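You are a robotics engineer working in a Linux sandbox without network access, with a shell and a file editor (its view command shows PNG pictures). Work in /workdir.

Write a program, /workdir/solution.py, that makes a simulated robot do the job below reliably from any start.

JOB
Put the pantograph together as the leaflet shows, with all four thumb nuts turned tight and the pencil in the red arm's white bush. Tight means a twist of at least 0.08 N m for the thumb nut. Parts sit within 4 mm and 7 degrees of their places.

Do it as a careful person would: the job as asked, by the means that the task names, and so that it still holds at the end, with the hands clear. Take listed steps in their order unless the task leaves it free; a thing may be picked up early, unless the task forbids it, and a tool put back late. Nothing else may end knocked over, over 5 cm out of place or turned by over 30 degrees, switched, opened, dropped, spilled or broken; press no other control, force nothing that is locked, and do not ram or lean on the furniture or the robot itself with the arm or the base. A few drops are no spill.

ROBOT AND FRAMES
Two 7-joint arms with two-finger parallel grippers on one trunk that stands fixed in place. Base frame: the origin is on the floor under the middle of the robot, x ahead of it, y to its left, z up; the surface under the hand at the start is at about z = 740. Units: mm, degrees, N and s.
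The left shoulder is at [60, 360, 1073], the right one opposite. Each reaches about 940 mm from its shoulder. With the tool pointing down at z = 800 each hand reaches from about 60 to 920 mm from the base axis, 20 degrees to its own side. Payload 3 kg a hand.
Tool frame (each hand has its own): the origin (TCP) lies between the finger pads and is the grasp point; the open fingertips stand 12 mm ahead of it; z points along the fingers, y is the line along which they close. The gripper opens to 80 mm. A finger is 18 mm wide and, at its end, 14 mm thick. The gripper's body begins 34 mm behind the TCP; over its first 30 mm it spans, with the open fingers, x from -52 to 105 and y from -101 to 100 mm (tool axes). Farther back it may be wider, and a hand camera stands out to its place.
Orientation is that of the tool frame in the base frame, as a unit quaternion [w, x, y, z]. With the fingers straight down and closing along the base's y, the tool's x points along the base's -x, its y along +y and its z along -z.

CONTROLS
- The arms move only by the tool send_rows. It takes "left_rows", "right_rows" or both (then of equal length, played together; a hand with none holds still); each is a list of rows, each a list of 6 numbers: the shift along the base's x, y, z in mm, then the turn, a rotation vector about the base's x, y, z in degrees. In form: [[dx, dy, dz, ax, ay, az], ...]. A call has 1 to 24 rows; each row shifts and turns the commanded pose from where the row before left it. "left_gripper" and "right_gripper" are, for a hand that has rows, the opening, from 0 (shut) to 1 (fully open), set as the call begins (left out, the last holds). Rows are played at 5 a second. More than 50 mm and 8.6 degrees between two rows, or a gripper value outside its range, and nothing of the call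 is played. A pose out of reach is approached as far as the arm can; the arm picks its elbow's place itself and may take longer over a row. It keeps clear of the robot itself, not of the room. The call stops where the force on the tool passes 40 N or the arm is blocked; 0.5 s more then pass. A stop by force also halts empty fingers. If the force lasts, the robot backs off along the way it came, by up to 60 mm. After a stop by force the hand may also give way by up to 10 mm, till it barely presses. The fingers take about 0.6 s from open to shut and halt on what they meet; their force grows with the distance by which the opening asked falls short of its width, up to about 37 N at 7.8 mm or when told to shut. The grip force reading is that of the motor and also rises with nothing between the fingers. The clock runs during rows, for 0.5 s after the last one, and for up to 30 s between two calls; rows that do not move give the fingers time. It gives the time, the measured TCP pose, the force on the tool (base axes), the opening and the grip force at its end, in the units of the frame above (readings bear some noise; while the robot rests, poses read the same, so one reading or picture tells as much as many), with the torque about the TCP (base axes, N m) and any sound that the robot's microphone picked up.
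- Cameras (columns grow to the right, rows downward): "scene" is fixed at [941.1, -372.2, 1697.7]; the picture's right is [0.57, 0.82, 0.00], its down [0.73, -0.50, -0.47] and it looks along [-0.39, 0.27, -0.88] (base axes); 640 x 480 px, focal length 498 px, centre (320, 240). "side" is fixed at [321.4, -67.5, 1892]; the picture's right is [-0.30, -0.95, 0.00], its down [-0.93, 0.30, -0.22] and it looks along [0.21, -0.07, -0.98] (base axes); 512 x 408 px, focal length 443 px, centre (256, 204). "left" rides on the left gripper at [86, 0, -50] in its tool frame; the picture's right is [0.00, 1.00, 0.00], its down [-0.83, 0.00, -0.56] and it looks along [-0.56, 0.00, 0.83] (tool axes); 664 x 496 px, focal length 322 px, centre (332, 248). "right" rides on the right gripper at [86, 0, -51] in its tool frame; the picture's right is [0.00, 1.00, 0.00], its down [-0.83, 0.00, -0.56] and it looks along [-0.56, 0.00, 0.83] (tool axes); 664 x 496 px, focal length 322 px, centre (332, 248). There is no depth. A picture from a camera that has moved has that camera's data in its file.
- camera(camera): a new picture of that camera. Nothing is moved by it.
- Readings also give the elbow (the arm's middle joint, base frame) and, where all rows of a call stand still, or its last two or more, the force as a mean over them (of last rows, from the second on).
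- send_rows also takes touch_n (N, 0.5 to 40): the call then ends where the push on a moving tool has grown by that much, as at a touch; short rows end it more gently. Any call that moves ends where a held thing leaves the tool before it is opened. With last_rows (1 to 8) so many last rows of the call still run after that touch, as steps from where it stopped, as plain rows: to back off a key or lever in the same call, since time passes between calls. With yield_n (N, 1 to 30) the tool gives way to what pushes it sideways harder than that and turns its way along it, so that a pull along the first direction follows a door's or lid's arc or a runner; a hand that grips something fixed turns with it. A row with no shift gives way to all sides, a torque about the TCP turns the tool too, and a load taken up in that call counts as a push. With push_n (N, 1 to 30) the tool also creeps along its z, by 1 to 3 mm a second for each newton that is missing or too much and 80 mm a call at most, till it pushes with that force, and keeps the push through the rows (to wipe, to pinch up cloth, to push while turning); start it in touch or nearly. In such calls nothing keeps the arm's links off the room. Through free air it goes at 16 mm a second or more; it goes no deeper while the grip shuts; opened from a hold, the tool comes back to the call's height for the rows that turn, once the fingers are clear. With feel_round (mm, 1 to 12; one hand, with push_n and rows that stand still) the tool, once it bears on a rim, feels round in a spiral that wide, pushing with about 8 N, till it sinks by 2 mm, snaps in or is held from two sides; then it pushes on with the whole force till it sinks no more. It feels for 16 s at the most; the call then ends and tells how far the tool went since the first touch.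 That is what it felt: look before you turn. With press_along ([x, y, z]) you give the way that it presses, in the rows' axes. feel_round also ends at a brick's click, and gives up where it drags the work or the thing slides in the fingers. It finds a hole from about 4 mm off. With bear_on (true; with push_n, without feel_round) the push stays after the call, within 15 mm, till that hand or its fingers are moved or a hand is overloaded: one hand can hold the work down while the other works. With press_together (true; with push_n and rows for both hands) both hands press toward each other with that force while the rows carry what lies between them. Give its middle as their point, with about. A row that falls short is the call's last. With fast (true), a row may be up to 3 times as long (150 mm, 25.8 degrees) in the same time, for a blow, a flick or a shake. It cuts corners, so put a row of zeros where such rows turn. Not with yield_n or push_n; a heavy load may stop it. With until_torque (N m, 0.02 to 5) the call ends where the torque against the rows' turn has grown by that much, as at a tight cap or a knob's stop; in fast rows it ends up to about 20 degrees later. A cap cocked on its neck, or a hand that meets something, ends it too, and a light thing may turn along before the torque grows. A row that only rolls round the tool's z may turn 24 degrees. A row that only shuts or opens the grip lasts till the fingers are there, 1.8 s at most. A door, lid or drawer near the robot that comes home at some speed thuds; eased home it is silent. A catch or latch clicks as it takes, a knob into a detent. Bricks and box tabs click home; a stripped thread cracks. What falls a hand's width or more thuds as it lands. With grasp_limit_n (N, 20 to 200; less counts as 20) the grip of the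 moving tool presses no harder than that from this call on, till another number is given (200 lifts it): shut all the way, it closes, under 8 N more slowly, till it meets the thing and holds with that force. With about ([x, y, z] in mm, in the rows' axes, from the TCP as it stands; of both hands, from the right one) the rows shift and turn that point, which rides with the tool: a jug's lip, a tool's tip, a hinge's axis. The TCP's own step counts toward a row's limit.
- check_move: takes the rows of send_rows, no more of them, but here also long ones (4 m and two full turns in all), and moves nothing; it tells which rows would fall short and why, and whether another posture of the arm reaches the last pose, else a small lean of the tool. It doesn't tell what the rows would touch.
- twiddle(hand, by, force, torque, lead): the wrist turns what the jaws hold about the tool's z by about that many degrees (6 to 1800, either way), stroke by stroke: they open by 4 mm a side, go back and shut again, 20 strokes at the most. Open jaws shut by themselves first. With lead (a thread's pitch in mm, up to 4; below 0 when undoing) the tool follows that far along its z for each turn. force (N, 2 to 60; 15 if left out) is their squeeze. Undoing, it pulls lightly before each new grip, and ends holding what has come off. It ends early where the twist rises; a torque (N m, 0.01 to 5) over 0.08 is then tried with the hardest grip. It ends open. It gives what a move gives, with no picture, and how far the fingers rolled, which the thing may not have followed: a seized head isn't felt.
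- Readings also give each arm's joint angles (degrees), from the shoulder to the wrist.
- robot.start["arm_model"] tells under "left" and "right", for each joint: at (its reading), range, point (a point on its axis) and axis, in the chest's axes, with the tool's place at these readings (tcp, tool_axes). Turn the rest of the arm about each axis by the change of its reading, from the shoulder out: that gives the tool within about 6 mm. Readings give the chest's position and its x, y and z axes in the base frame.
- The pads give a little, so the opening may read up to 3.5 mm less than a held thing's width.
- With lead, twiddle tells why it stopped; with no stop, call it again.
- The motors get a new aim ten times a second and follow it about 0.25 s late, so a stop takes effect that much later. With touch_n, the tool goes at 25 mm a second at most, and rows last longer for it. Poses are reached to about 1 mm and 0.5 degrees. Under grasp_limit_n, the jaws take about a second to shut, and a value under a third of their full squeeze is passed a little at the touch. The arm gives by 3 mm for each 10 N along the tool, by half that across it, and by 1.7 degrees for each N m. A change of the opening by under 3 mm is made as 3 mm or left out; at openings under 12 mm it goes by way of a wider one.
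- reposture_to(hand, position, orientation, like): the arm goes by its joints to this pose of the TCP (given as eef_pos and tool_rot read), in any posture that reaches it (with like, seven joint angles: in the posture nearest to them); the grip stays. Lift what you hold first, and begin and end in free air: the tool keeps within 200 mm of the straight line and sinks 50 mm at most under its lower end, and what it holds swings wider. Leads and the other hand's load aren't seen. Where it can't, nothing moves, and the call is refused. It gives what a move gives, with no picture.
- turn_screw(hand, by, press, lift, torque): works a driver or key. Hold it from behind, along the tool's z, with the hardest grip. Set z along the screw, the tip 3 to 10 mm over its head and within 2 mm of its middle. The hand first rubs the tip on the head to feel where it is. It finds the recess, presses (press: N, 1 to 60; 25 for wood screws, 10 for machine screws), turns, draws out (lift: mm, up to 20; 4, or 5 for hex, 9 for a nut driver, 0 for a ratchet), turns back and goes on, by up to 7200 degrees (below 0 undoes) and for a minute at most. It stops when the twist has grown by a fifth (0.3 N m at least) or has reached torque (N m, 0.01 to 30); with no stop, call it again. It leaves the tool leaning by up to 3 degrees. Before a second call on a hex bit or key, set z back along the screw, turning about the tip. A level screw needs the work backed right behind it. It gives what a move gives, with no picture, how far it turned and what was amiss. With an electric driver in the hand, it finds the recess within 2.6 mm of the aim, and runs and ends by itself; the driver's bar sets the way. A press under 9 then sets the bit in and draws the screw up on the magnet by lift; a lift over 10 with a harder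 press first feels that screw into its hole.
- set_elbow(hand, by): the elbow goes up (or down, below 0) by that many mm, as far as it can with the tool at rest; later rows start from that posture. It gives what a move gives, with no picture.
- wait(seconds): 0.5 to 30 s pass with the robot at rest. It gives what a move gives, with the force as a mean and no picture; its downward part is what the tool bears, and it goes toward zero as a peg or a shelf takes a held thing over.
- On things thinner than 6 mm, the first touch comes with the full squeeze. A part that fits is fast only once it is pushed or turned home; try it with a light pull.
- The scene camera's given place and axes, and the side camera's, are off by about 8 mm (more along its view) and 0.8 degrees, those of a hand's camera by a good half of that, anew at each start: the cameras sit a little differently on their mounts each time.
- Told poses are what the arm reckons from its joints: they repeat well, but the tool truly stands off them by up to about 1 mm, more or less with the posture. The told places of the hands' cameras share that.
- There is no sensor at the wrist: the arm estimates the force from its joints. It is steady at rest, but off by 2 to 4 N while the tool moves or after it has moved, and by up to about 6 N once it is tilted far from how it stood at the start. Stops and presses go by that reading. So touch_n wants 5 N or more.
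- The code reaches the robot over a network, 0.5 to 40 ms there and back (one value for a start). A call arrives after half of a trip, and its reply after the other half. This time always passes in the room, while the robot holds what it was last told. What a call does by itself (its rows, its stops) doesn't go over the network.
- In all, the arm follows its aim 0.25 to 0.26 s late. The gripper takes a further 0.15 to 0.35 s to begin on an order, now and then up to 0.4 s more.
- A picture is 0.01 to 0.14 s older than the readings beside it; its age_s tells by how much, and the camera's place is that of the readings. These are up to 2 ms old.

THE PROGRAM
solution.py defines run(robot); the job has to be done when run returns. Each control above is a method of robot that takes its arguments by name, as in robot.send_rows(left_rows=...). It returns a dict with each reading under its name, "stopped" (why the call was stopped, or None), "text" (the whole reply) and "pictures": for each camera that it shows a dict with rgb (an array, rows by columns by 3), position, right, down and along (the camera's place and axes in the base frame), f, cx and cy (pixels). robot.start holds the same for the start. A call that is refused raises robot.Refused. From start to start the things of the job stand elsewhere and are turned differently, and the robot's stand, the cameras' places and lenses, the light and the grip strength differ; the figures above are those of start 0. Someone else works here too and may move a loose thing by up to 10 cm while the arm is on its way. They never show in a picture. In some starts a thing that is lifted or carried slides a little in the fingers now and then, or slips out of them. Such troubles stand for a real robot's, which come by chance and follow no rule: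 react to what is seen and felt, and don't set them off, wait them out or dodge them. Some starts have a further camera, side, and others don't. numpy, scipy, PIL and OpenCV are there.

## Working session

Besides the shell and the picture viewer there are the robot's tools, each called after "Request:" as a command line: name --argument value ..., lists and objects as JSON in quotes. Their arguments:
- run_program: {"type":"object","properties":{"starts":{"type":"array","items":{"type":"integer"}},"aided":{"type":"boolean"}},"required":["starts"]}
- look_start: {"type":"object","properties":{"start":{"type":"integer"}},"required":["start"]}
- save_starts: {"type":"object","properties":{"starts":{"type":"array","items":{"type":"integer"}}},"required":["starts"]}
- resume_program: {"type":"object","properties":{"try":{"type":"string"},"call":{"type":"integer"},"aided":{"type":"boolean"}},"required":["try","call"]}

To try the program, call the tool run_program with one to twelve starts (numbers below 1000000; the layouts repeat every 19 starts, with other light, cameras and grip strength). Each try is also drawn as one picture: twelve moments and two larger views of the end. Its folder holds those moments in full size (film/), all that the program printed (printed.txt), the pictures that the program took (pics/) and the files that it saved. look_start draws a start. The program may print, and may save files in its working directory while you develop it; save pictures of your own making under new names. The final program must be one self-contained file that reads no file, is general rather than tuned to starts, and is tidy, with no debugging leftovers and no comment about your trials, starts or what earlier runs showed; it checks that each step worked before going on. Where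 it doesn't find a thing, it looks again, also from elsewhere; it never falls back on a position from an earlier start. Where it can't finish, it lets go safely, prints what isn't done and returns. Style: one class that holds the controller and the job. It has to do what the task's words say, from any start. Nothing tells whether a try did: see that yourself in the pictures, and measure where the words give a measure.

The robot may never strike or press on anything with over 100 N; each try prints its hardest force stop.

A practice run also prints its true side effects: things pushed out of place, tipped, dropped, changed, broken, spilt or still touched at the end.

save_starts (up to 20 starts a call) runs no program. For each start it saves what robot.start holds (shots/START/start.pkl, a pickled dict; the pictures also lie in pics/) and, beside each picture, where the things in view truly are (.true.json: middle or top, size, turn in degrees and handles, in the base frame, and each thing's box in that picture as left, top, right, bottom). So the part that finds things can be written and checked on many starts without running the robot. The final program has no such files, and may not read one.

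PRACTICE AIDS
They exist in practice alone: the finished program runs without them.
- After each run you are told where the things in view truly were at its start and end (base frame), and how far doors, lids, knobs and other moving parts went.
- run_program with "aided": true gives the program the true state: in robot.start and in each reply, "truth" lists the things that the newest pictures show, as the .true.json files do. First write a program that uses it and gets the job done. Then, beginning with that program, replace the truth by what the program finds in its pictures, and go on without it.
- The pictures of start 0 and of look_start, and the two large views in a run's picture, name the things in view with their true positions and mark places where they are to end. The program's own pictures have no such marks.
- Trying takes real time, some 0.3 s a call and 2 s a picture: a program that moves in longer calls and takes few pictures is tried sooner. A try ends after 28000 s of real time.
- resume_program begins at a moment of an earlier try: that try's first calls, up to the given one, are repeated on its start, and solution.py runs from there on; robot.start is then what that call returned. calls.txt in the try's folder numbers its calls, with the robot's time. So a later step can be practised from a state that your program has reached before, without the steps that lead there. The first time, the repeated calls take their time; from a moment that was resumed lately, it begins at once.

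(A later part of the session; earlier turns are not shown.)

```bash
cd /workdir && cat src/2_vision.py
```

```text
# ---------------------------------------------------------------------- pictures

def table_tint(pictures):
    """The colour cast of a camera, from the table's colour in its pictures."""
    logs = np.log(np.vstack([cv2.blur(rgb, (5, 5))[::6, ::6].reshape(-1, 3) for rgb in pictures]) + 4.0)
    tints = -np.diff(logs, axis=1)[logs[:, 1] > np.log(40)]
    warm, yellow = np.median(tints[tints[:, 0] < np.percentile(tints[:, 0], 5) + 0.1], axis=0) - TABLE_TINT
    return np.exp([warm, 0.0, -yellow])


def feature_maps(rgb):
    """How much each pixel has of each colour, and its edge as a vector of twice its angle."""
    logs = np.log(cv2.GaussianBlur(rgb, (0, 0), 0.8) + 4)
    warm, yellow, light = logs[..., 0] - logs[..., 1], logs[..., 1] - logs[..., 2], np.exp(logs[..., 0])
    grey = ramp(warm, -0.2, -0.1) * ramp(warm, 0.45, 0.3) * ramp(yellow, 0.25, 0.15)
    wood = ramp(yellow, 0.18, 0.3) * ramp(yellow, 0.95, 0.75) * ramp(warm, 0.0, 0.08) * ramp(warm, 0.7, 0.55)
    glare = ramp(light, 190, 215) * ramp(yellow - 5 * np.abs(warm - 0.0) + 0.3, 0.2, 0.4) * ramp(yellow, 0.1, 0.2)
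    dx, dy = (cv2.Sobel(logs, -1, *order, scale=1 / 8) for order in ((1, 0), (0, 1)))
    strength = (dx ** 2 + dy ** 2).sum(-1) + 0.006
    return {"table": ramp(warm, -0.1, -0.22), "grey": grey, "wood": wood,
            "black": ramp(warm, -0.06, 0.06) * ramp(warm, 0.75, 0.55) * ramp(yellow, 0.3, 0.18) * ramp(light, 150, 110),
            "white": grey * ramp(warm, 0.2, 0.12) * ramp(light, 80, 120),
            "pale": wood * ramp(warm - 0.6 * yellow, 0.1, 0.02),
            "brass": np.maximum(ramp(yellow, 0.7, 0.95) * ramp(warm, 0.8, 0.6), glare),
            "red": ramp(warm, 0.5, 0.8) * ramp(yellow, 0.6, 0.4),
            "cos": (dx ** 2 - dy ** 2).sum(-1) / strength, "sin": 2 * (dx * dy).sum(-1) / strength}


def make_view(rgb, camera, focal, centre, seen):
    """A picture with its camera's frame; seen marks the pixels that may be used."""
    rgb = rgb.astype(np.float32)
    return SimpleNamespace(rgb=rgb, camera=camera, focal=focal, centre=np.array(centre), seen=seen,
                           maps=feature_maps(rgb))


def altered(record, **changes):
    return SimpleNamespace(**{**vars(record), **changes})


def project(view, points):
    """Pixels of points; those behind the camera land far outside the picture."""
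    local = (points - view.camera[:3, 3]) @ view.camera[:3, :3]
    return view.focal * local[..., :2] / np.maximum(local[..., 2:], 1.0) + view.centre


def lift(view, pixels, point, normal=UP):
    """The points of a plane that these pixels show."""
    slopes = (pixels - view.centre) / view.focal
    rays = np.concatenate([slopes, np.ones_like(slopes[..., :1])], -1) @ view.camera[:3, :3].T
    return view.camera[:3, 3] + rays * ((point - view.camera[:3, 3]) @ normal / (rays @ normal))[..., None]


def sample(image, pixels):
    return map_coordinates(image, [pixels[..., 1], pixels[..., 0]], order=1, output=np.float32)


def hiding(view, bodies, margin=2):
    """The view without what these convex bodies cover."""
    seen = view.seen.copy()
    for corners in bodies:
        dense = np.linspace(corners[:, None], corners[None], 6).reshape(-1, 3) if len(corners) <= 8 else corners
        ahead = dense[(dense - view.camera[:3, 3]) @ view.camera[:3, 2] > 8]
        if len(ahead) > 2:
            hull = cv2.convexHull(np.round(project(view, ahead)).astype(np.int32))
            cv2.fillConvexPoly(seen, hull, 0)
            cv2.polylines(seen, [hull], True, 0, 2 * margin + 1)
    return altered(view, seen=seen)


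def from_above(views, level, step):
    """The work area at one height, put together from several views as if seen from far above."""
    (left, top), (right, bottom) = WORK_AREA
    grid = np.stack(np.broadcast_arrays(np.arange(left, right, step), np.arange(bottom, top, -step)[:, None], level), -1)
    total, count = 0.0, 0.0
    for view in views:
        pixels = project(view, grid).astype(np.float32)
        weight = cv2.remap(view.seen, pixels, None, cv2.INTER_NEAREST)[..., None].astype(np.float32)
        total = total + weight * cv2.remap(view.rgb, pixels, None, cv2.INTER_LINEAR, borderMode=cv2.BORDER_REPLICATE)
        count = count + weight
    camera = frame([left, bottom, level + 1e6], np.diag([1.0, -1.0, -1.0]))
    return make_view(total / np.maximum(count, 1), camera, 1e6 / step, (0, 0),
                     cv2.erode((count[..., 0] > 0).astype(np.uint8), np.ones((5, 5))))


def outline(view, shape, place, spacing=2.0):
    """Points along the rims of a shape's parts, with pixels and outward normals, less those it hides itself."""
    rims = []
    for colour, corners in shape:
        hull = None
        if np.ptp(corners[:, 2]) > 0:
            hull = project(view, carry(place, corners)).astype(np.float32)
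            order = cv2.convexHull(hull, returnPoints=False)[:, 0]
            corners, hull = corners[order], hull[order]
        loop = np.vstack([corners, corners[:1]])
        lengths = np.r_[0, np.cumsum(norm(np.diff(loop, axis=0), axis=1))]
        count = int(np.clip(lengths[-1] / spacing, 12, 300))
        stations = (np.arange(count) + 0.5) * lengths[-1] / count
        points, ahead = (np.stack([np.interp(s, lengths, c) for c in loop.T], -1) for s in (stations, stations + 0.05))
        middle = corners.mean(0)
        pixels, ahead, inner = project(view, carry(place, [points, ahead, points + 0.01 * (middle - points)]))
        normals = unit(ahead - pixels) @ [[0, 1], [-1, 0]]
        normals *= np.sign(((pixels - inner) * normals).sum(1, keepdims=True))
        rims.append(SimpleNamespace(colour=colour, points=points, pixels=pixels, normals=normals, hull=hull,
                                    depth=norm(carry(place, middle) - view.camera[:3, 3])))
    for rim, other in product(rims, rims):
        if rim.hull is not None and other.hull is not None and other.depth < rim.depth:
            sides = np.roll(other.hull, -1, axis=0) - other.hull
            offsets = rim.pixels[:, None] - other.hull
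            crossing = sides[:, 0] * offsets[..., 1] - sides[:, 1] * offsets[..., 0]
            keep = (crossing.min(1) < 0) & (crossing.max(1) > 0)
            rim.points, rim.pixels, rim.normals = rim.points[keep], rim.pixels[keep], rim.normals[keep]
    return rims


def response(view, rims, reach, gap=2.0):
    """How well the rims match colours and edges, for each shift of up to reach pixels (columns, rows)."""
    reach, size = np.broadcast_to(reach, 2), np.array(view.seen.shape[::-1])
    marks, total = {}, 0.0
    for rim in rims:
        shown = ((rim.pixels >= 0) & (rim.pixels < size)).all(1)
        pixels, normals = rim.pixels[shown], rim.normals[shown]
        if len(pixels):
            total += np.sqrt(len(pixels))
            share = np.ones(len(pixels)) / np.sqrt(len(pixels)) / (2 if rim.colour else 1)
            marks.setdefault("cos", []).append(np.c_[pixels, share * (2 * normals[:, 0] ** 2 - 1)])
            marks.setdefault("sin", []).append(np.c_[pixels, share * 2 * normals.prod(1)])
            for side in (-1, 1) if rim.colour else ():
                marks.setdefault(rim.colour, []).append(np.c_[pixels + side * gap * normals, -side * share])
    scores = np.zeros(2 * reach[::-1] + 1, np.float32)
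    for name, rows in marks.items():
        spots, weights = np.round(np.vstack(rows)[:, :2]).astype(int), np.vstack(rows)[:, 2]
        kernel = np.zeros(np.ptp(spots, axis=0)[::-1] + 1, np.float32)
        np.add.at(kernel, tuple((spots - spots.min(0)).T[::-1]), weights / total)
        low, high = spots.min(0) - reach, spots.max(0) + reach + 1
        start, end = np.maximum(low, 0), np.minimum(high, size)
        inside = np.s_[start[1]:end[1], start[0]:end[0]]
        window = np.pad(view.maps[name][inside] * view.seen[inside], np.c_[start - low, high - end][::-1])
        scores += cv2.matchTemplate(window, kernel, cv2.TM_CCORR)
    return scores


def slid(view, shape, place, shift, normal=UP):
    """The frame moved in a plane so that the shape's picture shifts by so many pixels."""
    middle = carry(place, shape[0][1].mean(0))
    return frame(lift(view, project(view, middle) + shift, middle, normal) - middle) @ place


def align(view, shape, places, reach, normal=UP):
    """The score and frame of the best match of a shape near any of these frames."""
    matches = []
    for place in places:
        scores = response(view, outline(view, shape, place), reach)
        _, score, _, spot = cv2.minMaxLoc(cv2.GaussianBlur(scores, (3, 3), 0))
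        matches.append((score, slid(view, shape, place, np.subtract(spot, reach), normal)))
    return max(matches, key=lambda match: match[0])


def spot_flat(above, shape, level, yaws, count=1):
    """The scores and frames of the best matches of a flat shape in a view from above."""
    reach = np.array(above.seen.shape[::-1]) // 2
    places = [frame(lift(above, reach, level * UP), turn_z(yaw)) for yaw in yaws]
    scores = np.array([response(above, outline(above, shape, place, 5.0), reach, 1.5) for place in places])
    best = scores.max(0)
    rows, columns = np.nonzero(best == maximum_filter(best, 9))
    top = np.argsort(-best[rows, columns])[:count]
    return [(best[row, column], slid(above, shape, places[scores[:, row, column].argmax()], (column, row) - reach))
            for row, column in zip(rows[top], columns[top])]


def edge_matches(view, shape, place, reach):
    """The rim points that have an edge within reach pixels, those edges' pixels and the normals."""
    rims = outline(view, shape, place, 1.5)
    points, pixels, normals = (np.vstack([getattr(rim, name) for rim in rims]) for name in ("points", "pixels", "normals"))
    steps = np.arange(-reach - 1.25, reach + 1.3, 0.5)
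    lines = pixels[:, None] + steps[:, None] * normals[:, None]
    usable = sample(view.seen, lines).min(1) > 0.99
    points, pixels, normals, lines = points[usable], pixels[usable], normals[usable], lines[usable]
    beside = (normals @ [[0, 1], [-1, 0]])[:, None]
    profile = np.stack([sum(sample(view.rgb[..., channel], lines + k * beside) for k in (-1, 0, 1)) / 3
                        for channel in range(3)], -1)
    slope, offsets = norm(profile[:, 3:] - profile[:, :-3], axis=-1), steps[3:] - 0.75
    peaks = (slope[:, 1:-1] >= slope[:, :-2]) & (slope[:, 1:-1] > slope[:, 2:]) & (slope[:, 1:-1] > 7)
    best = (peaks * slope[:, 1:-1] / (1 + (offsets[1:-1] / reach) ** 2)).argmax(1) + 1
    before, at, after = (slope[np.arange(len(best)), best + k] for k in (-1, 0, 1))
    offset = offsets[best] + 0.25 * (before - after) / np.minimum(before - 2 * at + after, -1e-6)
    found = peaks.any(1)
    return points[found], (pixels + offset[:, None] * normals)[found], normals[found]


def misfit(view, place, matches):
    points, pixels, normals = matches
    return ((project(view, carry(place, points)) - pixels) * normals).sum(1)


def softened(errors, scale):
    """Errors reshaped so that outliers count little in a least squares fit."""
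    return np.sign(errors) * scale * np.sqrt(np.log1p((errors / scale) ** 2))


def refine(views, shape, start, give, axes=np.eye(3), reaches=(4, 2.5, 1.5)):
    """Fits a shape's frame to the edges; give is how far it may be off in each shift and turn."""
    step, give = np.zeros(6), np.array(give, float)
    for reach in reaches:
        matches = [edge_matches(view, shape, nudged(start, step, axes), reach) for view in views]

        def errors(step):
            place = nudged(start, step, axes)
            return np.concatenate([softened(misfit(view, place, found), reach / 3)
                                   for view, found in zip(views, matches)] + [step / give])

        step = least_squares(errors, step, x_scale=give, max_nfev=8, ftol=1e-4).x
    return nudged(start, step, axes)


def calibrate(near_views, far_views, board):
    """Fits the board's frame and a hand camera's true place on its mount; also gives the error in pixels."""
    shape, give = SHAPES["board"], np.array([20, 20, 5, 0.05, 0.05, 5, 10, 10, 15, 1, 1, 1])
    guesses = [nudged(board, np.array([0, 0, z, 0, 0, 0])) for z in range(-21, 22, 3)]
    matches = []
    for view in near_views:
        place = refine([view], shape, align(view, shape, guesses, 45)[1], (3, 3, 3, 1, 1, 1), reaches=(8, 5, 3, 2))
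        matches.append(edge_matches(view, shape, place, 2))

    def posed(step):
        mount = nudged(np.eye(4), step[6:])
        return [altered(view, camera=view.told @ mount) for view in near_views + far_views], nudged(board, step[:6])

    def errors(step, scale):
        views, place = posed(step)
        return np.concatenate([softened(misfit(view, place, found), scale)
                               for view, found in zip(views, matches)] + [step / give])

    step = np.zeros(12)
    for scale, reach in ((5, 2.5), (1, 6), (3, 4), (1, 2.5), (0.6, 2.5)):
        step = least_squares(errors, step, x_scale=give, args=(scale,), max_nfev=15, ftol=1e-4).x
        views, place = posed(step)
        matches = [edge_matches(view, shape, place, reach) for view in views]
    return place, nudged(np.eye(4), step[6:]), np.median(np.abs(errors(step, 5)))


def table_top(view, margin=0):
    """The pixels within the table's outline, by so many pixels at least."""
    bare = cv2.erode((view.maps["table"] * view.seen > 0.5).astype(np.uint8), np.ones((5, 5)))
    top = np.zeros_like(bare)
    if bare.any():
        cv2.fillConvexPoly(top, cv2.convexHull(cv2.findNonZero(bare)), 1)
    return cv2.erode(top, np.ones((2 * margin + 1, 2 * margin + 1)))


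def blobs(view, colour):
    """The middles and radii, in pixels, of the patches of a colour."""
    patch = cv2.morphologyEx((view.maps[colour] * view.seen > 0.5).astype(np.uint8), cv2.MORPH_OPEN, np.ones((2, 2)))
    patch = cv2.morphologyEx(patch, cv2.MORPH_CLOSE, np.ones((3, 3)))
    cv2.drawContours(patch, cv2.findContours(patch, cv2.RETR_EXTERNAL, cv2.CHAIN_APPROX_SIMPLE)[0], -1, 1, cv2.FILLED)
    depth = cv2.GaussianBlur(cv2.distanceTransform(patch, cv2.DIST_L2, 5), (0, 0), 1.0)
    found = []
    for row, column in sorted(zip(*np.nonzero((depth > 1.5) & (depth == maximum_filter(depth, 7)))), key=lambda at: -depth[at]):
        if all(norm(spot - (column, row)) > 1.3 * radius for spot, radius in found):
            found.append((np.array([column, row], float), depth[row, column]))
    return found


def shows(view, point, margin=10):
    """Whether a point lies in the picture, by so many pixels at least."""
    pixel = project(view, point)
    return bool((pixel > margin).all() and (pixel < np.array(view.seen.shape[::-1]) - margin).all())


def match_score(view, shape, place, reach=1):
    return float(response(view, outline(view, shape, place), reach).max())


def lying(point, along):
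    """The frames of a thing that lies in any direction, with this point so far along its axis."""
    return [frame(point, turn_z(yaw) @ turn([0, -90, 0])) @ frame(-along * UP) for yaw in range(0, 360, 15)]


def middle_of(kind, place):
    return carry(place, BODIES[kind][0].mean(0))


def distinct(things):
    """Of things that would take up the same room, only the first of the highest score."""
    kept = []
    for thing in sorted(things, key=lambda thing: -thing.score):
        if not any(overlap(thing, other) for other in kept):
            kept.append(thing)
    return kept


def overlap(one, other):
    return min(distance_to(body, middle_of(a.kind, a.place)[None])[0]
               for a, b in ((one, other), (other, one)) for body in solids(b.kind, b.place)) < 3


def shown_part(view, shape, place):
    """The share of a shape's outline that is in the picture and not covered."""
    return float(sample(view.seen, np.vstack([rim.pixels for rim in outline(view, shape, place)])).mean())


def arm_score(view, kind, place):
    """The match of an arm, held down by the worst match of its ends and holes."""
    half = ARM_HOLES[kind][-1] + ARM_END
    ends = [(None, sheet((x - 0.01, 1 - ARM_HALF), (x + 0.01, ARM_HALF - 1), ARM_THICKNESS)) for x in (-half, half)]
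    parts = [match_score(view, [part], place, 2) for part in SHAPES[kind] + ends if shown_part(view, [part], place) > 0.9]
    return min(match_score(view, SHAPES[kind], place), min(parts, default=1) + 0.2)
```

```bash
cd /workdir && cat src/3_motion.py
```

```text
class PantographJob:
    """The controller of both arms and the job that they do."""

    def __init__(self, robot):
        self.robot = robot
        self.reading = robot.start
        chest = np.array(robot.start["chest position"], float)
        self.shoulder = {hand: chest + robot.start["arm_model"][hand]["point"][0] for hand in SIDE}
        self.bias = {hand: [np.zeros(3)] for hand in SIDE}
        self.mount = {hand: np.eye(4) for hand in SIDE}
        self.tint = {hand: np.ones(3) for hand in SIDE}
        self.held = {hand: None for hand in SIDE}
        self.table = TABLE_HEIGHT
        self.board = self.leaflet = self.holder = None
        self.loose, self.fitted = [], []
        self.missed = None
        self.plan, self.failed = None, []

    # ------------------------------------------------------------------ moving

    def pose(self, hand):
        w, x, y, z = self.reading[hand + "_tool_rot"]
        point = self.reading[hand + "_eef_pos"] + np.mean(self.bias[hand][-12:], axis=0)
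        near_yaw = heading(point - self.shoulder[hand]) + SIDE[hand] * self.reading[hand + "_joint angles"][6]
        return pose_of(frame(point, Rotation.from_quat([x, y, z, w]).as_matrix()), near_yaw)

    def pose_for(self, hand, tool):
        """The pose of a tool frame, with the yaw that lies in the wrist's range."""
        return pose_of(tool, heading(tool[:3, 3] - self.shoulder[hand]) - 45 * SIDE[hand])

    def opening(self, hand):
        return self.reading[hand + "_opening"]

    def send(self, hand, rows, opening=None, **options):
        """Plays rows; returns why they were stopped, or None."""
        if opening is not None:
            options[hand + "_gripper"] = float(np.clip(opening / FULL_OPENING, 0, 1))
        rows = np.round(rows, 3).tolist()
        for first in range(0, len(rows), 24):
            self.reading = self.robot.send_rows(**{hand + "_rows": rows[first:first + 24]}, **options)
            if self.reading["stopped"]:
                break
        self.check_hold(hand)
        return self.reading["stopped"]

    def check_hold(self, hand):
        """Notices when the fingers have lost what they held."""
        held = self.held[hand]
        if held and self.opening(hand) < max(2.0, held.width / 2):
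            self.held[hand], self.missed = None, self.pose(hand)[:3]
            raise RuntimeError(f"the {held.kind} slipped out of the fingers")

    def set_fingers(self, hand, opening):
        self.send(hand, [np.zeros(6)], opening)

    def move(self, hand, *goals, step=36.0, **options):
        """Moves through poses in straight lines; returns why it was stopped, or None."""
        rows, last = [], self.pose(hand)
        for goal in goals:
            change = goal - last
            count = int(np.ceil(max(norm(change[:3]) / step, norm(change[3:]) / 7.5, 1e-6)))
            path = np.linspace(last, goal, count + 1)
            rows += [np.r_[b[:3] - a[:3], Rotation.from_matrix(axes_of(b) @ axes_of(a).T).as_rotvec(degrees=True)]
                     for a, b in zip(path, path[1:])]
            last = goal
        return self.send(hand, rows + [np.zeros(6)], **options)

    def miss(self, hand, goal):
        """How far the tool is off a pose; a degree counts as two millimetres."""
        change = goal - self.pose(hand)
        return max(norm(change[:3]), 2 * norm(change[3:]))

    def settle(self, hand, goal, within=0.6):
        """Corrects the last bit that the joints' friction leaves."""
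        for _ in range(4):
            if self.miss(hand, goal) < within or self.move(hand, goal, step=10):
                break
        return self.miss(hand, goal) < 3

    def strain(self, hand, pose):
        """Grows from 0 in an easy posture to 1 at the limits of reach and wrist turn."""
        along = axes_of(pose)[:, 2]
        outward = pose[:3] - WRIST_BACK * along - self.shoulder[hand]
        reach = norm(outward - WRIST_ASIDE * unit(outward - along * (outward @ along)))
        cramp = 1 - (norm(outward) - SHORTEST_REACH) / 90
        wrist_turn = abs(SIDE[hand] * (pose[5] - heading(outward)) + 45) + 50 * max(cramp, 0)
        return max(0.0, 1 - (LONGEST_REACH - reach) / 90, cramp, 1 - (148 - wrist_turn) / 50)

    def clearance(self, hand, pose, opening, obstacles, load=None):
        """Least distance of the fingers, a load and (with a margin) the hand from the obstacles."""
        axes = axes_of(pose)
        finger = FINGER_POINTS + [0, opening / 2, 0]
        near = np.vstack([finger, finger * [1, -1, 1]] + ([] if load is None else [load])) @ axes.T + pose[:3]
        wrist = pose[:3] - WRIST_BACK * axes[:, 2]
        forearm = wrist + np.outer(np.arange(60, 361, 50), unit(self.shoulder[hand] - wrist))
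        body = np.vstack([HAND_POINTS @ axes.T + pose[:3], forearm - 60 * UP,
                          forearm + 60 * np.cross(unit(forearm[1] - forearm[0]), UP),
                          forearm - 60 * np.cross(unit(forearm[1] - forearm[0]), UP)])
        least = min(60.0, body[:, 2].min() - self.table - 4, near[:, 2].min() - self.table)
        for points, margin in ((near, 0.0), (body, 4.0)):
            low, high = points.min(0), points.max(0)
            for box in obstacles:
                extent = np.abs(box.axes) @ box.half
                if np.maximum(low - box.centre - extent, box.centre - extent - high).max() < least + margin:
                    least = min(least, distance_to(box, points).min() - margin)
        return least

    def route(self, hand, goal):
        """Poses that lead to the goal over the things on the table and clear of the leaflet and the other hand."""
        start, held = self.pose(hand), self.held[hand]
        obstacles = self.obstacles() + self.hand_solids(OTHER[hand])
        load = carry(held.grip, LOAD_POINTS[held.kind]) if held else None

        def room(pose):
            return self.clearance(hand, pose, self.opening(hand), obstacles, load) if self.strain(hand, pose) < 1.3 else -9.0

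        wanted = min(12.0, room(start) - 1, room(goal) - 1)
        top = max(start[2], goal[2])
        best, best_room = None, min(1.0, wanted)
        for back, height in product((0, 70, 150, 260), (top, top + 45, self.table + 330)):
            way = self.detour(start, goal, back, height)
            least = np.inf
            for a, b in zip([start] + way, way):
                count = int(max(norm((b - a)[:3]) / 20, norm((b - a)[3:]) / 10)) + 2
                least = min([least] + [room(pose) for pose in np.linspace(a, b, count)[1:]])
                if least < min(wanted, best_room):
                    break
            if least >= wanted:
                return way
            if least > best_room:
                best, best_room = way, least
        require(best is not None, f"the {hand} hand found no clear way")
        return best

    @staticmethod
    def detour(start, goal, back, height):
        """Corners of a way that rises to a height and draws back toward the robot."""
        sides = []
        for end in (start, goal):
            corners = []
            if height > end[2] + 5:
                end = shifted(end, [0, 0, height - end[2]])
                corners.append(end)
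            if back and end[0] > 390:
                corners.append(shifted(end, [-min(back, end[0] - 380), 0, 0]))
            sides.append(corners)
        return sides[0] + sides[1][::-1] + [goal]

    def hand_solids(self, hand):
        tool = frame_of(self.pose(hand))
        return [solid(tool, brick(*box)) for box in HAND_BOXES + [((-10, -60, -34), (10, 60, FINGERTIP))]]

    def travel(self, hand, goal, opening=None):
        """Goes to a pose in free air, once the other hand has made room if it is idle."""
        other = OTHER[hand]
        if self.leaflet is not None and not self.held[hand] and not self.held[other]:
            self.park(other)
        self.go(hand, goal, opening)

    def go(self, hand, goal, opening=None):
        require(not self.move(hand, *self.route(hand, goal), opening=opening), f"the {hand} hand was stopped on its way")
        if abs(self.reading[hand + "_joint angles"][2]) > 35 and self.strain(hand, goal) < 0.5:
            self.reading = self.robot.set_elbow(hand=hand, by=200)
        require(self.settle(hand, goal, within=2.0), f"the {hand} hand did not get to its goal")

    def park(self, hand):
        parked = pose_at([380, SIDE[hand] * 500, self.table + 240])
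        if self.miss(hand, parked) > 10:
            self.go(hand, parked)

    def rise(self, hand, height):
        self.move(hand, shifted(self.pose(hand), height * UP), step=15)

    def lower(self, hand, goal, step):
        """Goes down gently until it touches something; gives the height left to the goal."""
        self.move(hand, goal, step=step, touch_n=6)
        return self.pose(hand)[2] - goal[2]
```

```bash
cd /workdir && cat src/4_world.py
```

```text
    # ------------------------------------------------------------------ seeing

    def shoot(self, hand):
        """Takes a picture with a hand's camera."""
        picture = self.robot.camera(camera=hand)["pictures"][hand]
        axes = Rotation.from_matrix(np.transpose([picture["right"], picture["down"], picture["along"]]))
        told = frame(picture["position"], axes.as_matrix())
        tool = told @ inv(frame(CAMERA_PLACE, CAMERA_AXES))
        self.bias[hand].append(tool[:3, 3] - self.reading[hand + "_eef_pos"])
        return SimpleNamespace(hand=hand, picture=picture, told=told, tool=tool, opening=self.opening(hand))

    def develop(self, shot):
        """The view of a picture, with true colours and camera place, and without the fingers."""
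        picture = shot.picture
        view = make_view(picture["rgb"] / self.tint[shot.hand], shot.told @ self.mount[shot.hand], picture["f"],
                         (picture["cx"] - 0.5, picture["cy"] - 0.5), np.ones(picture["rgb"].shape[:2], np.uint8))
        finger = FINGER_OUTLINE + [0, shot.opening / 2 + 1, 0]
        view = hiding(view, [carry(shot.tool, finger), carry(shot.tool, finger * [1, -1, 1])])
        return altered(view, told=shot.told, tool=shot.tool)

    def photograph(self, hand):
        return self.develop(self.shoot(hand))

    def obstacles(self, *ignored):
        things = [thing for thing in self.loose + self.fitted if not any(thing is other for other in ignored)]
        scenery = [("board", self.board), ("fittings", self.board), ("leaflet", self.leaflet), ("holder", self.holder)]
        return [body for kind, place in scenery + [(thing.kind, thing.place) for thing in things]
                if place is not None for body in solids(kind, place)]

    def level_at(self, point):
        """The height of the surface on which a thing at this point would rest."""
        for kind, place in (("board", self.board), ("holder", self.holder)):
            if place is not None:
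                body = solids(kind, place)[0]
                if distance_to(body, np.array([[*point[:2], body.centre[2]]]))[0] < 0:
                    return body.centre[2] + body.half[2]
        return self.table

    def locate_board(self, views):
        above = from_above(views, self.table + BOARD_THICKNESS, 2.5)
        score, place = spot_flat(above, SHAPES["board"], self.table + BOARD_THICKNESS, range(-30, 31, 2))[0]
        self.board = place if score > 0.45 else None

    def locate_leaflet(self, views):
        """Finds the leaflet's foot on the table, then fits the leaning sheet."""
        above = from_above(views, self.table, 2.5)
        above = hiding(altered(above, seen=above.seen * table_top(above, 14)), [carry(self.board, sheet(*BLANK_PAPER, 0))], 5)
        foot = [("white", sheet((0, -LEAFLET_HALF), (40, LEAFLET_HALF), 0))]
        matches = []
        for _, place in spot_flat(above, foot, self.table, range(-40, 41, 2), 3):
            leaning = place @ frame(LEAFLET_RISE * UP, turn([0, -LEAFLET_SLOPE, 0]))
            for guess in [align(view, SHAPES["leaflet"], [leaning], 25)[1] for view in views if shows(view, place[:3, 3], -150)]:
                guess = refine(views, SHAPES["leaflet"], guess, (10, 10, 0.1, 0.02, 0.05, 2), place[:3, :3], (8, 4, 2))
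                matches.append((sum(match_score(view, SHAPES["leaflet"], guess, 3) for view in views), guess))
        score, place = max(matches, key=lambda match: match[0], default=(0, None))
        self.leaflet = place if score > 0.5 else None

    def locate_holder(self, views):
        above = from_above(views, self.table + HOLDER_HEIGHT, 2.5)
        above = hiding(above, [body.corners for body in solids("board", self.board)], 0)
        score, place = spot_flat(above, SHAPES["holder"], self.table, range(0, 180, 5))[0]
        if score > 0.55:
            self.holder = refine(views, SHAPES["holder"], place, (4, 4, 0.5, 0.1, 0.1, 3))

    def uncluttered(self, view):
        """The view without the leaflet and what is fixed or fitted on the board."""
        bodies = solids("leaflet", self.leaflet) + solids("fittings", self.board)
        bodies += [body for thing in self.fitted for body in solids(thing.kind, thing.place)]
        return hiding(view, [body.corners for body in bodies] + [carry(self.board, sheet(*PICTURE, 0))])

    def identify(self, view, colour, pixel, level):
        """The small thing on a level that best explains a patch of colour, with its score."""
        spot = lift(view, pixel, (level + 11) * UP) - 11 * UP
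        if colour == "black":
            choices = [("stud", [frame(spot, turn_z(yaw)) for yaw in range(0, 90, 15)]),
                       ("stud", lying(spot + BLOCK_HALF * UP, BLOCK_HEIGHT / 2))]
        else:
            choices = [("nut", [frame(spot)]), ("pencil", lying(spot + COLLAR_RADIUS * UP, np.mean(COLLAR)))]
        distance = norm(spot - view.camera[:3, 3])
        best = SimpleNamespace(score=0.0)
        for kind, places in choices:
            if best.score < 0.75:
                place = align(view, SHAPES[kind], places, int(13 * view.focal / distance) + 2)[1]
                place = refine([view], SHAPES[kind], place, (2, 2, 0.05, 0.1, 0.1, 8))
                score = match_score(view, SHAPES[kind], place)
                if score > best.score + 0.03 and self.level_at(middle_of(kind, place)) == level:
                    best = SimpleNamespace(kind=kind, place=place, score=score)
        return best

    def small_things(self, view):
        """The studs, nuts and pencil that lie loose in a view."""
        clean = self.uncluttered(view)
        on_table = table_top(view) | 1 - hiding(view, [solids("board", self.board)[0].corners]).seen
        found = []
        for colour in ("black", "brass"):
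            for pixel, radius in blobs(clean, colour):
                ray = lift(view, pixel, self.table * UP) - view.camera[:3, 3]
                if on_table[int(pixel[1]), int(pixel[0])] and unit(ray)[2] < -0.5 and 3 < radius * norm(ray) / view.focal < 30:
                    levels = {self.level_at(lift(view, pixel, (self.table + height) * UP)) for height in (11, 25)}
                    found += [self.identify(clean, colour, pixel, level) for level in levels]
        return distinct([thing for thing in found
                         if thing.score > LEAST_SCORE[thing.kind] and shown_part(view, SHAPES[thing.kind], thing.place) > 0.93])

    def arms(self, view):
        """The loose arms in a view, on their rest or on the table."""
        clean = hiding(self.uncluttered(view), [solids("board", self.board)[0].corners], 0)
        level = self.table + REST_HEIGHT
        above = from_above([clean], level + ARM_THICKNESS, 3.0)
        found = []
        for kind in ARM_HOLES:
            yaws = range(0, 360 if kind == "red arm" else 180, 4)
            found += [self.fit_arm(view, kind, guess) for score, guess in
                      spot_flat(above, SHAPES[kind], level, yaws, 6 if kind == "short arm" else 2) if score > 0.25]
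        return distinct([thing for thing in found
                         if thing.score > LEAST_SCORE[thing.kind] and shown_part(view, SHAPES[thing.kind], thing.place) > 0.93])

    def fit_arm(self, view, kind, guess):
        """The arm that lies near a frame, with the score of its worst matching part."""
        shape, distance = SHAPES[kind], norm(guess[:3, 3] - view.camera[:3, 3])
        top = project(view, guess[:3, 3] + ARM_THICKNESS * UP)
        guesses = [frame(lift(view, top, (level + ARM_THICKNESS) * UP) - ARM_THICKNESS * UP, turn_z(heading(guess[:3, 0]) + yaw))
                   for level, yaw in product((self.table, self.table + REST_HEIGHT), (-1.5, 0, 1.5))]
        place = align(view, shape, guesses, int(10 * view.focal / distance) + 2)[1]
        place = refine([view], shape, place, (3, 3, 0.5, 0.2, 0.2, 2), place[:3, :3])
        return SimpleNamespace(kind=kind, place=place, score=arm_score(view, kind, place))

    def take_stock(self, view, found):
        """Brings the list of loose things up to date with those found in a view."""
        def gone(thing):
            middle = middle_of(thing.kind, thing.place)
            return shows(view, middle) and sample(view.maps["table"] * view.seen, project(view, middle[None]))[0] > 0.8

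        self.loose = found + [old for old in self.loose if not gone(old) and not any(overlap(old, new) for new in found)]

    def viewpoint(self, hand, target, distance, lean, yaw=0.0):
        """A safe pose with the camera aimed at a target, or as near to that as the arm gets."""
        axes = turn_z(yaw) @ turn([0, lean, 0]) @ DOWN
        ideal = pose_of(frame(target - axes @ (CAMERA_PLACE + distance * CAMERA_AXES[:, 2]), axes), yaw)
        easy, obstacles = np.array([470.0, SIDE[hand] * 250.0, ideal[2] + 60]), self.obstacles()
        for share in np.linspace(0, 1, 16):
            pose = shifted(ideal, share * (easy - ideal[:3]))
            if self.strain(hand, pose) < 0.7 and self.clearance(hand, pose, FULL_OPENING, obstacles) > 25:
                break
        return pose

    def survey(self):
        """Finds the scenery and the loose things, and calibrates the hand cameras on the board."""
        shots = {hand: [] for hand in SIDE}
        for poses in SURVEY_POSES:
            for hand, pose in poses:
                self.travel(hand, pose, FULL_OPENING)
                shots[hand].append(self.shoot(hand))
            self.tint = {hand: table_tint([shot.picture["rgb"] for shot in shots[hand]]) for hand in SIDE}
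            views = [self.develop(shot) for shot in shots["left"] + shots["right"]]
            self.locate_board(views)
            if self.board is not None:
                self.locate_leaflet(views)
            if self.leaflet is not None:
                break
        require(self.leaflet is not None, "the board or the leaflet was not found")
        for hand in SIDE:
            self.calibrate_camera(hand, shots[hand])
        views = {hand: [self.develop(shot) for shot in shots[hand]] for hand in SIDE}
        self.locate_leaflet(views["left"] + views["right"])
        self.locate_holder(views["left"] + views["right"])
        for view in views["left"] + views["right"]:
            self.take_stock(view, self.small_things(view))
        for view in views["left"]:
            self.take_stock(view, self.arms(view))

    def calibrate_camera(self, hand, far_shots):
        for distance in (220, 250, 280):
            views = []
            for lean, yaw in ((0, 0), (5, -50), (28, 0), (5, 45)):
                self.travel(hand, self.viewpoint(hand, carry(self.board, (35, 0, 0)), distance, lean, SIDE[hand] * yaw))
                views.append(self.photograph(hand))
            board, mount, error = calibrate(views, [self.develop(shot) for shot in far_shots], self.board)
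            if error < 0.5:
                self.board, self.mount[hand], self.table = board, mount, board[2, 3] - BOARD_THICKNESS
                return
        raise RuntimeError(f"the {hand} camera could not be calibrated")

    def search(self, kind):
        """Looks over the table, first around the place where something was last missed, until it finds this kind."""
        spots = [np.array([x, y, self.table]) for x, y in product((330, 560, 790), (-450, -230, 0, 230, 450))]
        near = self.missed if self.missed is not None else self.board[:3, 3] + [0, 300 if kind in ARM_HOLES else -200, 0]
        spots = [np.r_[near[:2], self.table]] + sorted(spots, key=lambda spot: norm(spot - near))
        for (lean, yaw), spot in product(((25, 0), (10, -50), (10, 50)), spots):
            hand = "left" if spot[1] > 0 else "right"
            self.travel(hand, self.viewpoint(hand, spot, 300, lean, yaw), FULL_OPENING)
            view = self.photograph(hand)
            self.take_stock(view, self.arms(view) if kind in ARM_HOLES else self.small_things(view))
            if any(thing.kind == kind for thing in self.loose):
                return
        raise RuntimeError(f"no {kind} was found")

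    def inspect(self, hand, thing):
        """Looks at a thing from close above; gives the things seen."""
        view = self.photograph(hand)
        if thing.kind in ARM_HOLES:
            found = [arm for arm in [self.fit_arm(view, thing.kind, thing.place)] if arm.score > LEAST_SCORE[thing.kind]]
        else:
            found = self.small_things(view)
        self.loose = [other for other in self.loose if other is not thing]
        self.take_stock(view, found)
        if not any(overlap(thing, new) for new in found):
            self.missed = thing.place[:3, 3]
        return found

    def measure_grip(self, hand, view):
        """Finds how the held thing sits in the fingers now."""
        held, axes = self.held[hand], view.tool[:3, :3]
        shape, best_score = SHAPES[held.kind], 0.12
        give = (1.5 if held.kind in ARM_HOLES else 0.15, 0.7, 1, 0.4, 1.5, 0.5)
        for slips in ([(0, 0)], product(range(-6, 13, 3), range(-36, 37, 6))):
            guesses = [view.tool @ nudged(np.eye(4), np.array([0, 0, drop, 0, pitch, 0])) @ held.grip
                       for drop, pitch in slips]
            place = refine([view], shape, align(view, shape, guesses, (4, 16), axes[:, 0])[1], give, axes)
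            score = match_score(view, shape, place)
            if score > best_score + 0.08:
                held.grip, best_score = inv(view.tool) @ place, score
            if best_score > 0.55:
                break

    def sight_board(self, hand, view):
        """The board's frame as this camera sees it from here."""
        held = self.held[hand]
        bodies = solids(held.kind, view.tool @ held.grip) if held else []
        bodies += solids("fittings", self.board) + [body for thing in self.fitted for body in solids(thing.kind, thing.place)]
        return refine([hiding(view, [body.corners for body in bodies])], SHAPES["board"], self.board,
                      (0.3, 0.3, 0.15, 0.02, 0.02, 0.05), reaches=(6, 3, 2))
```

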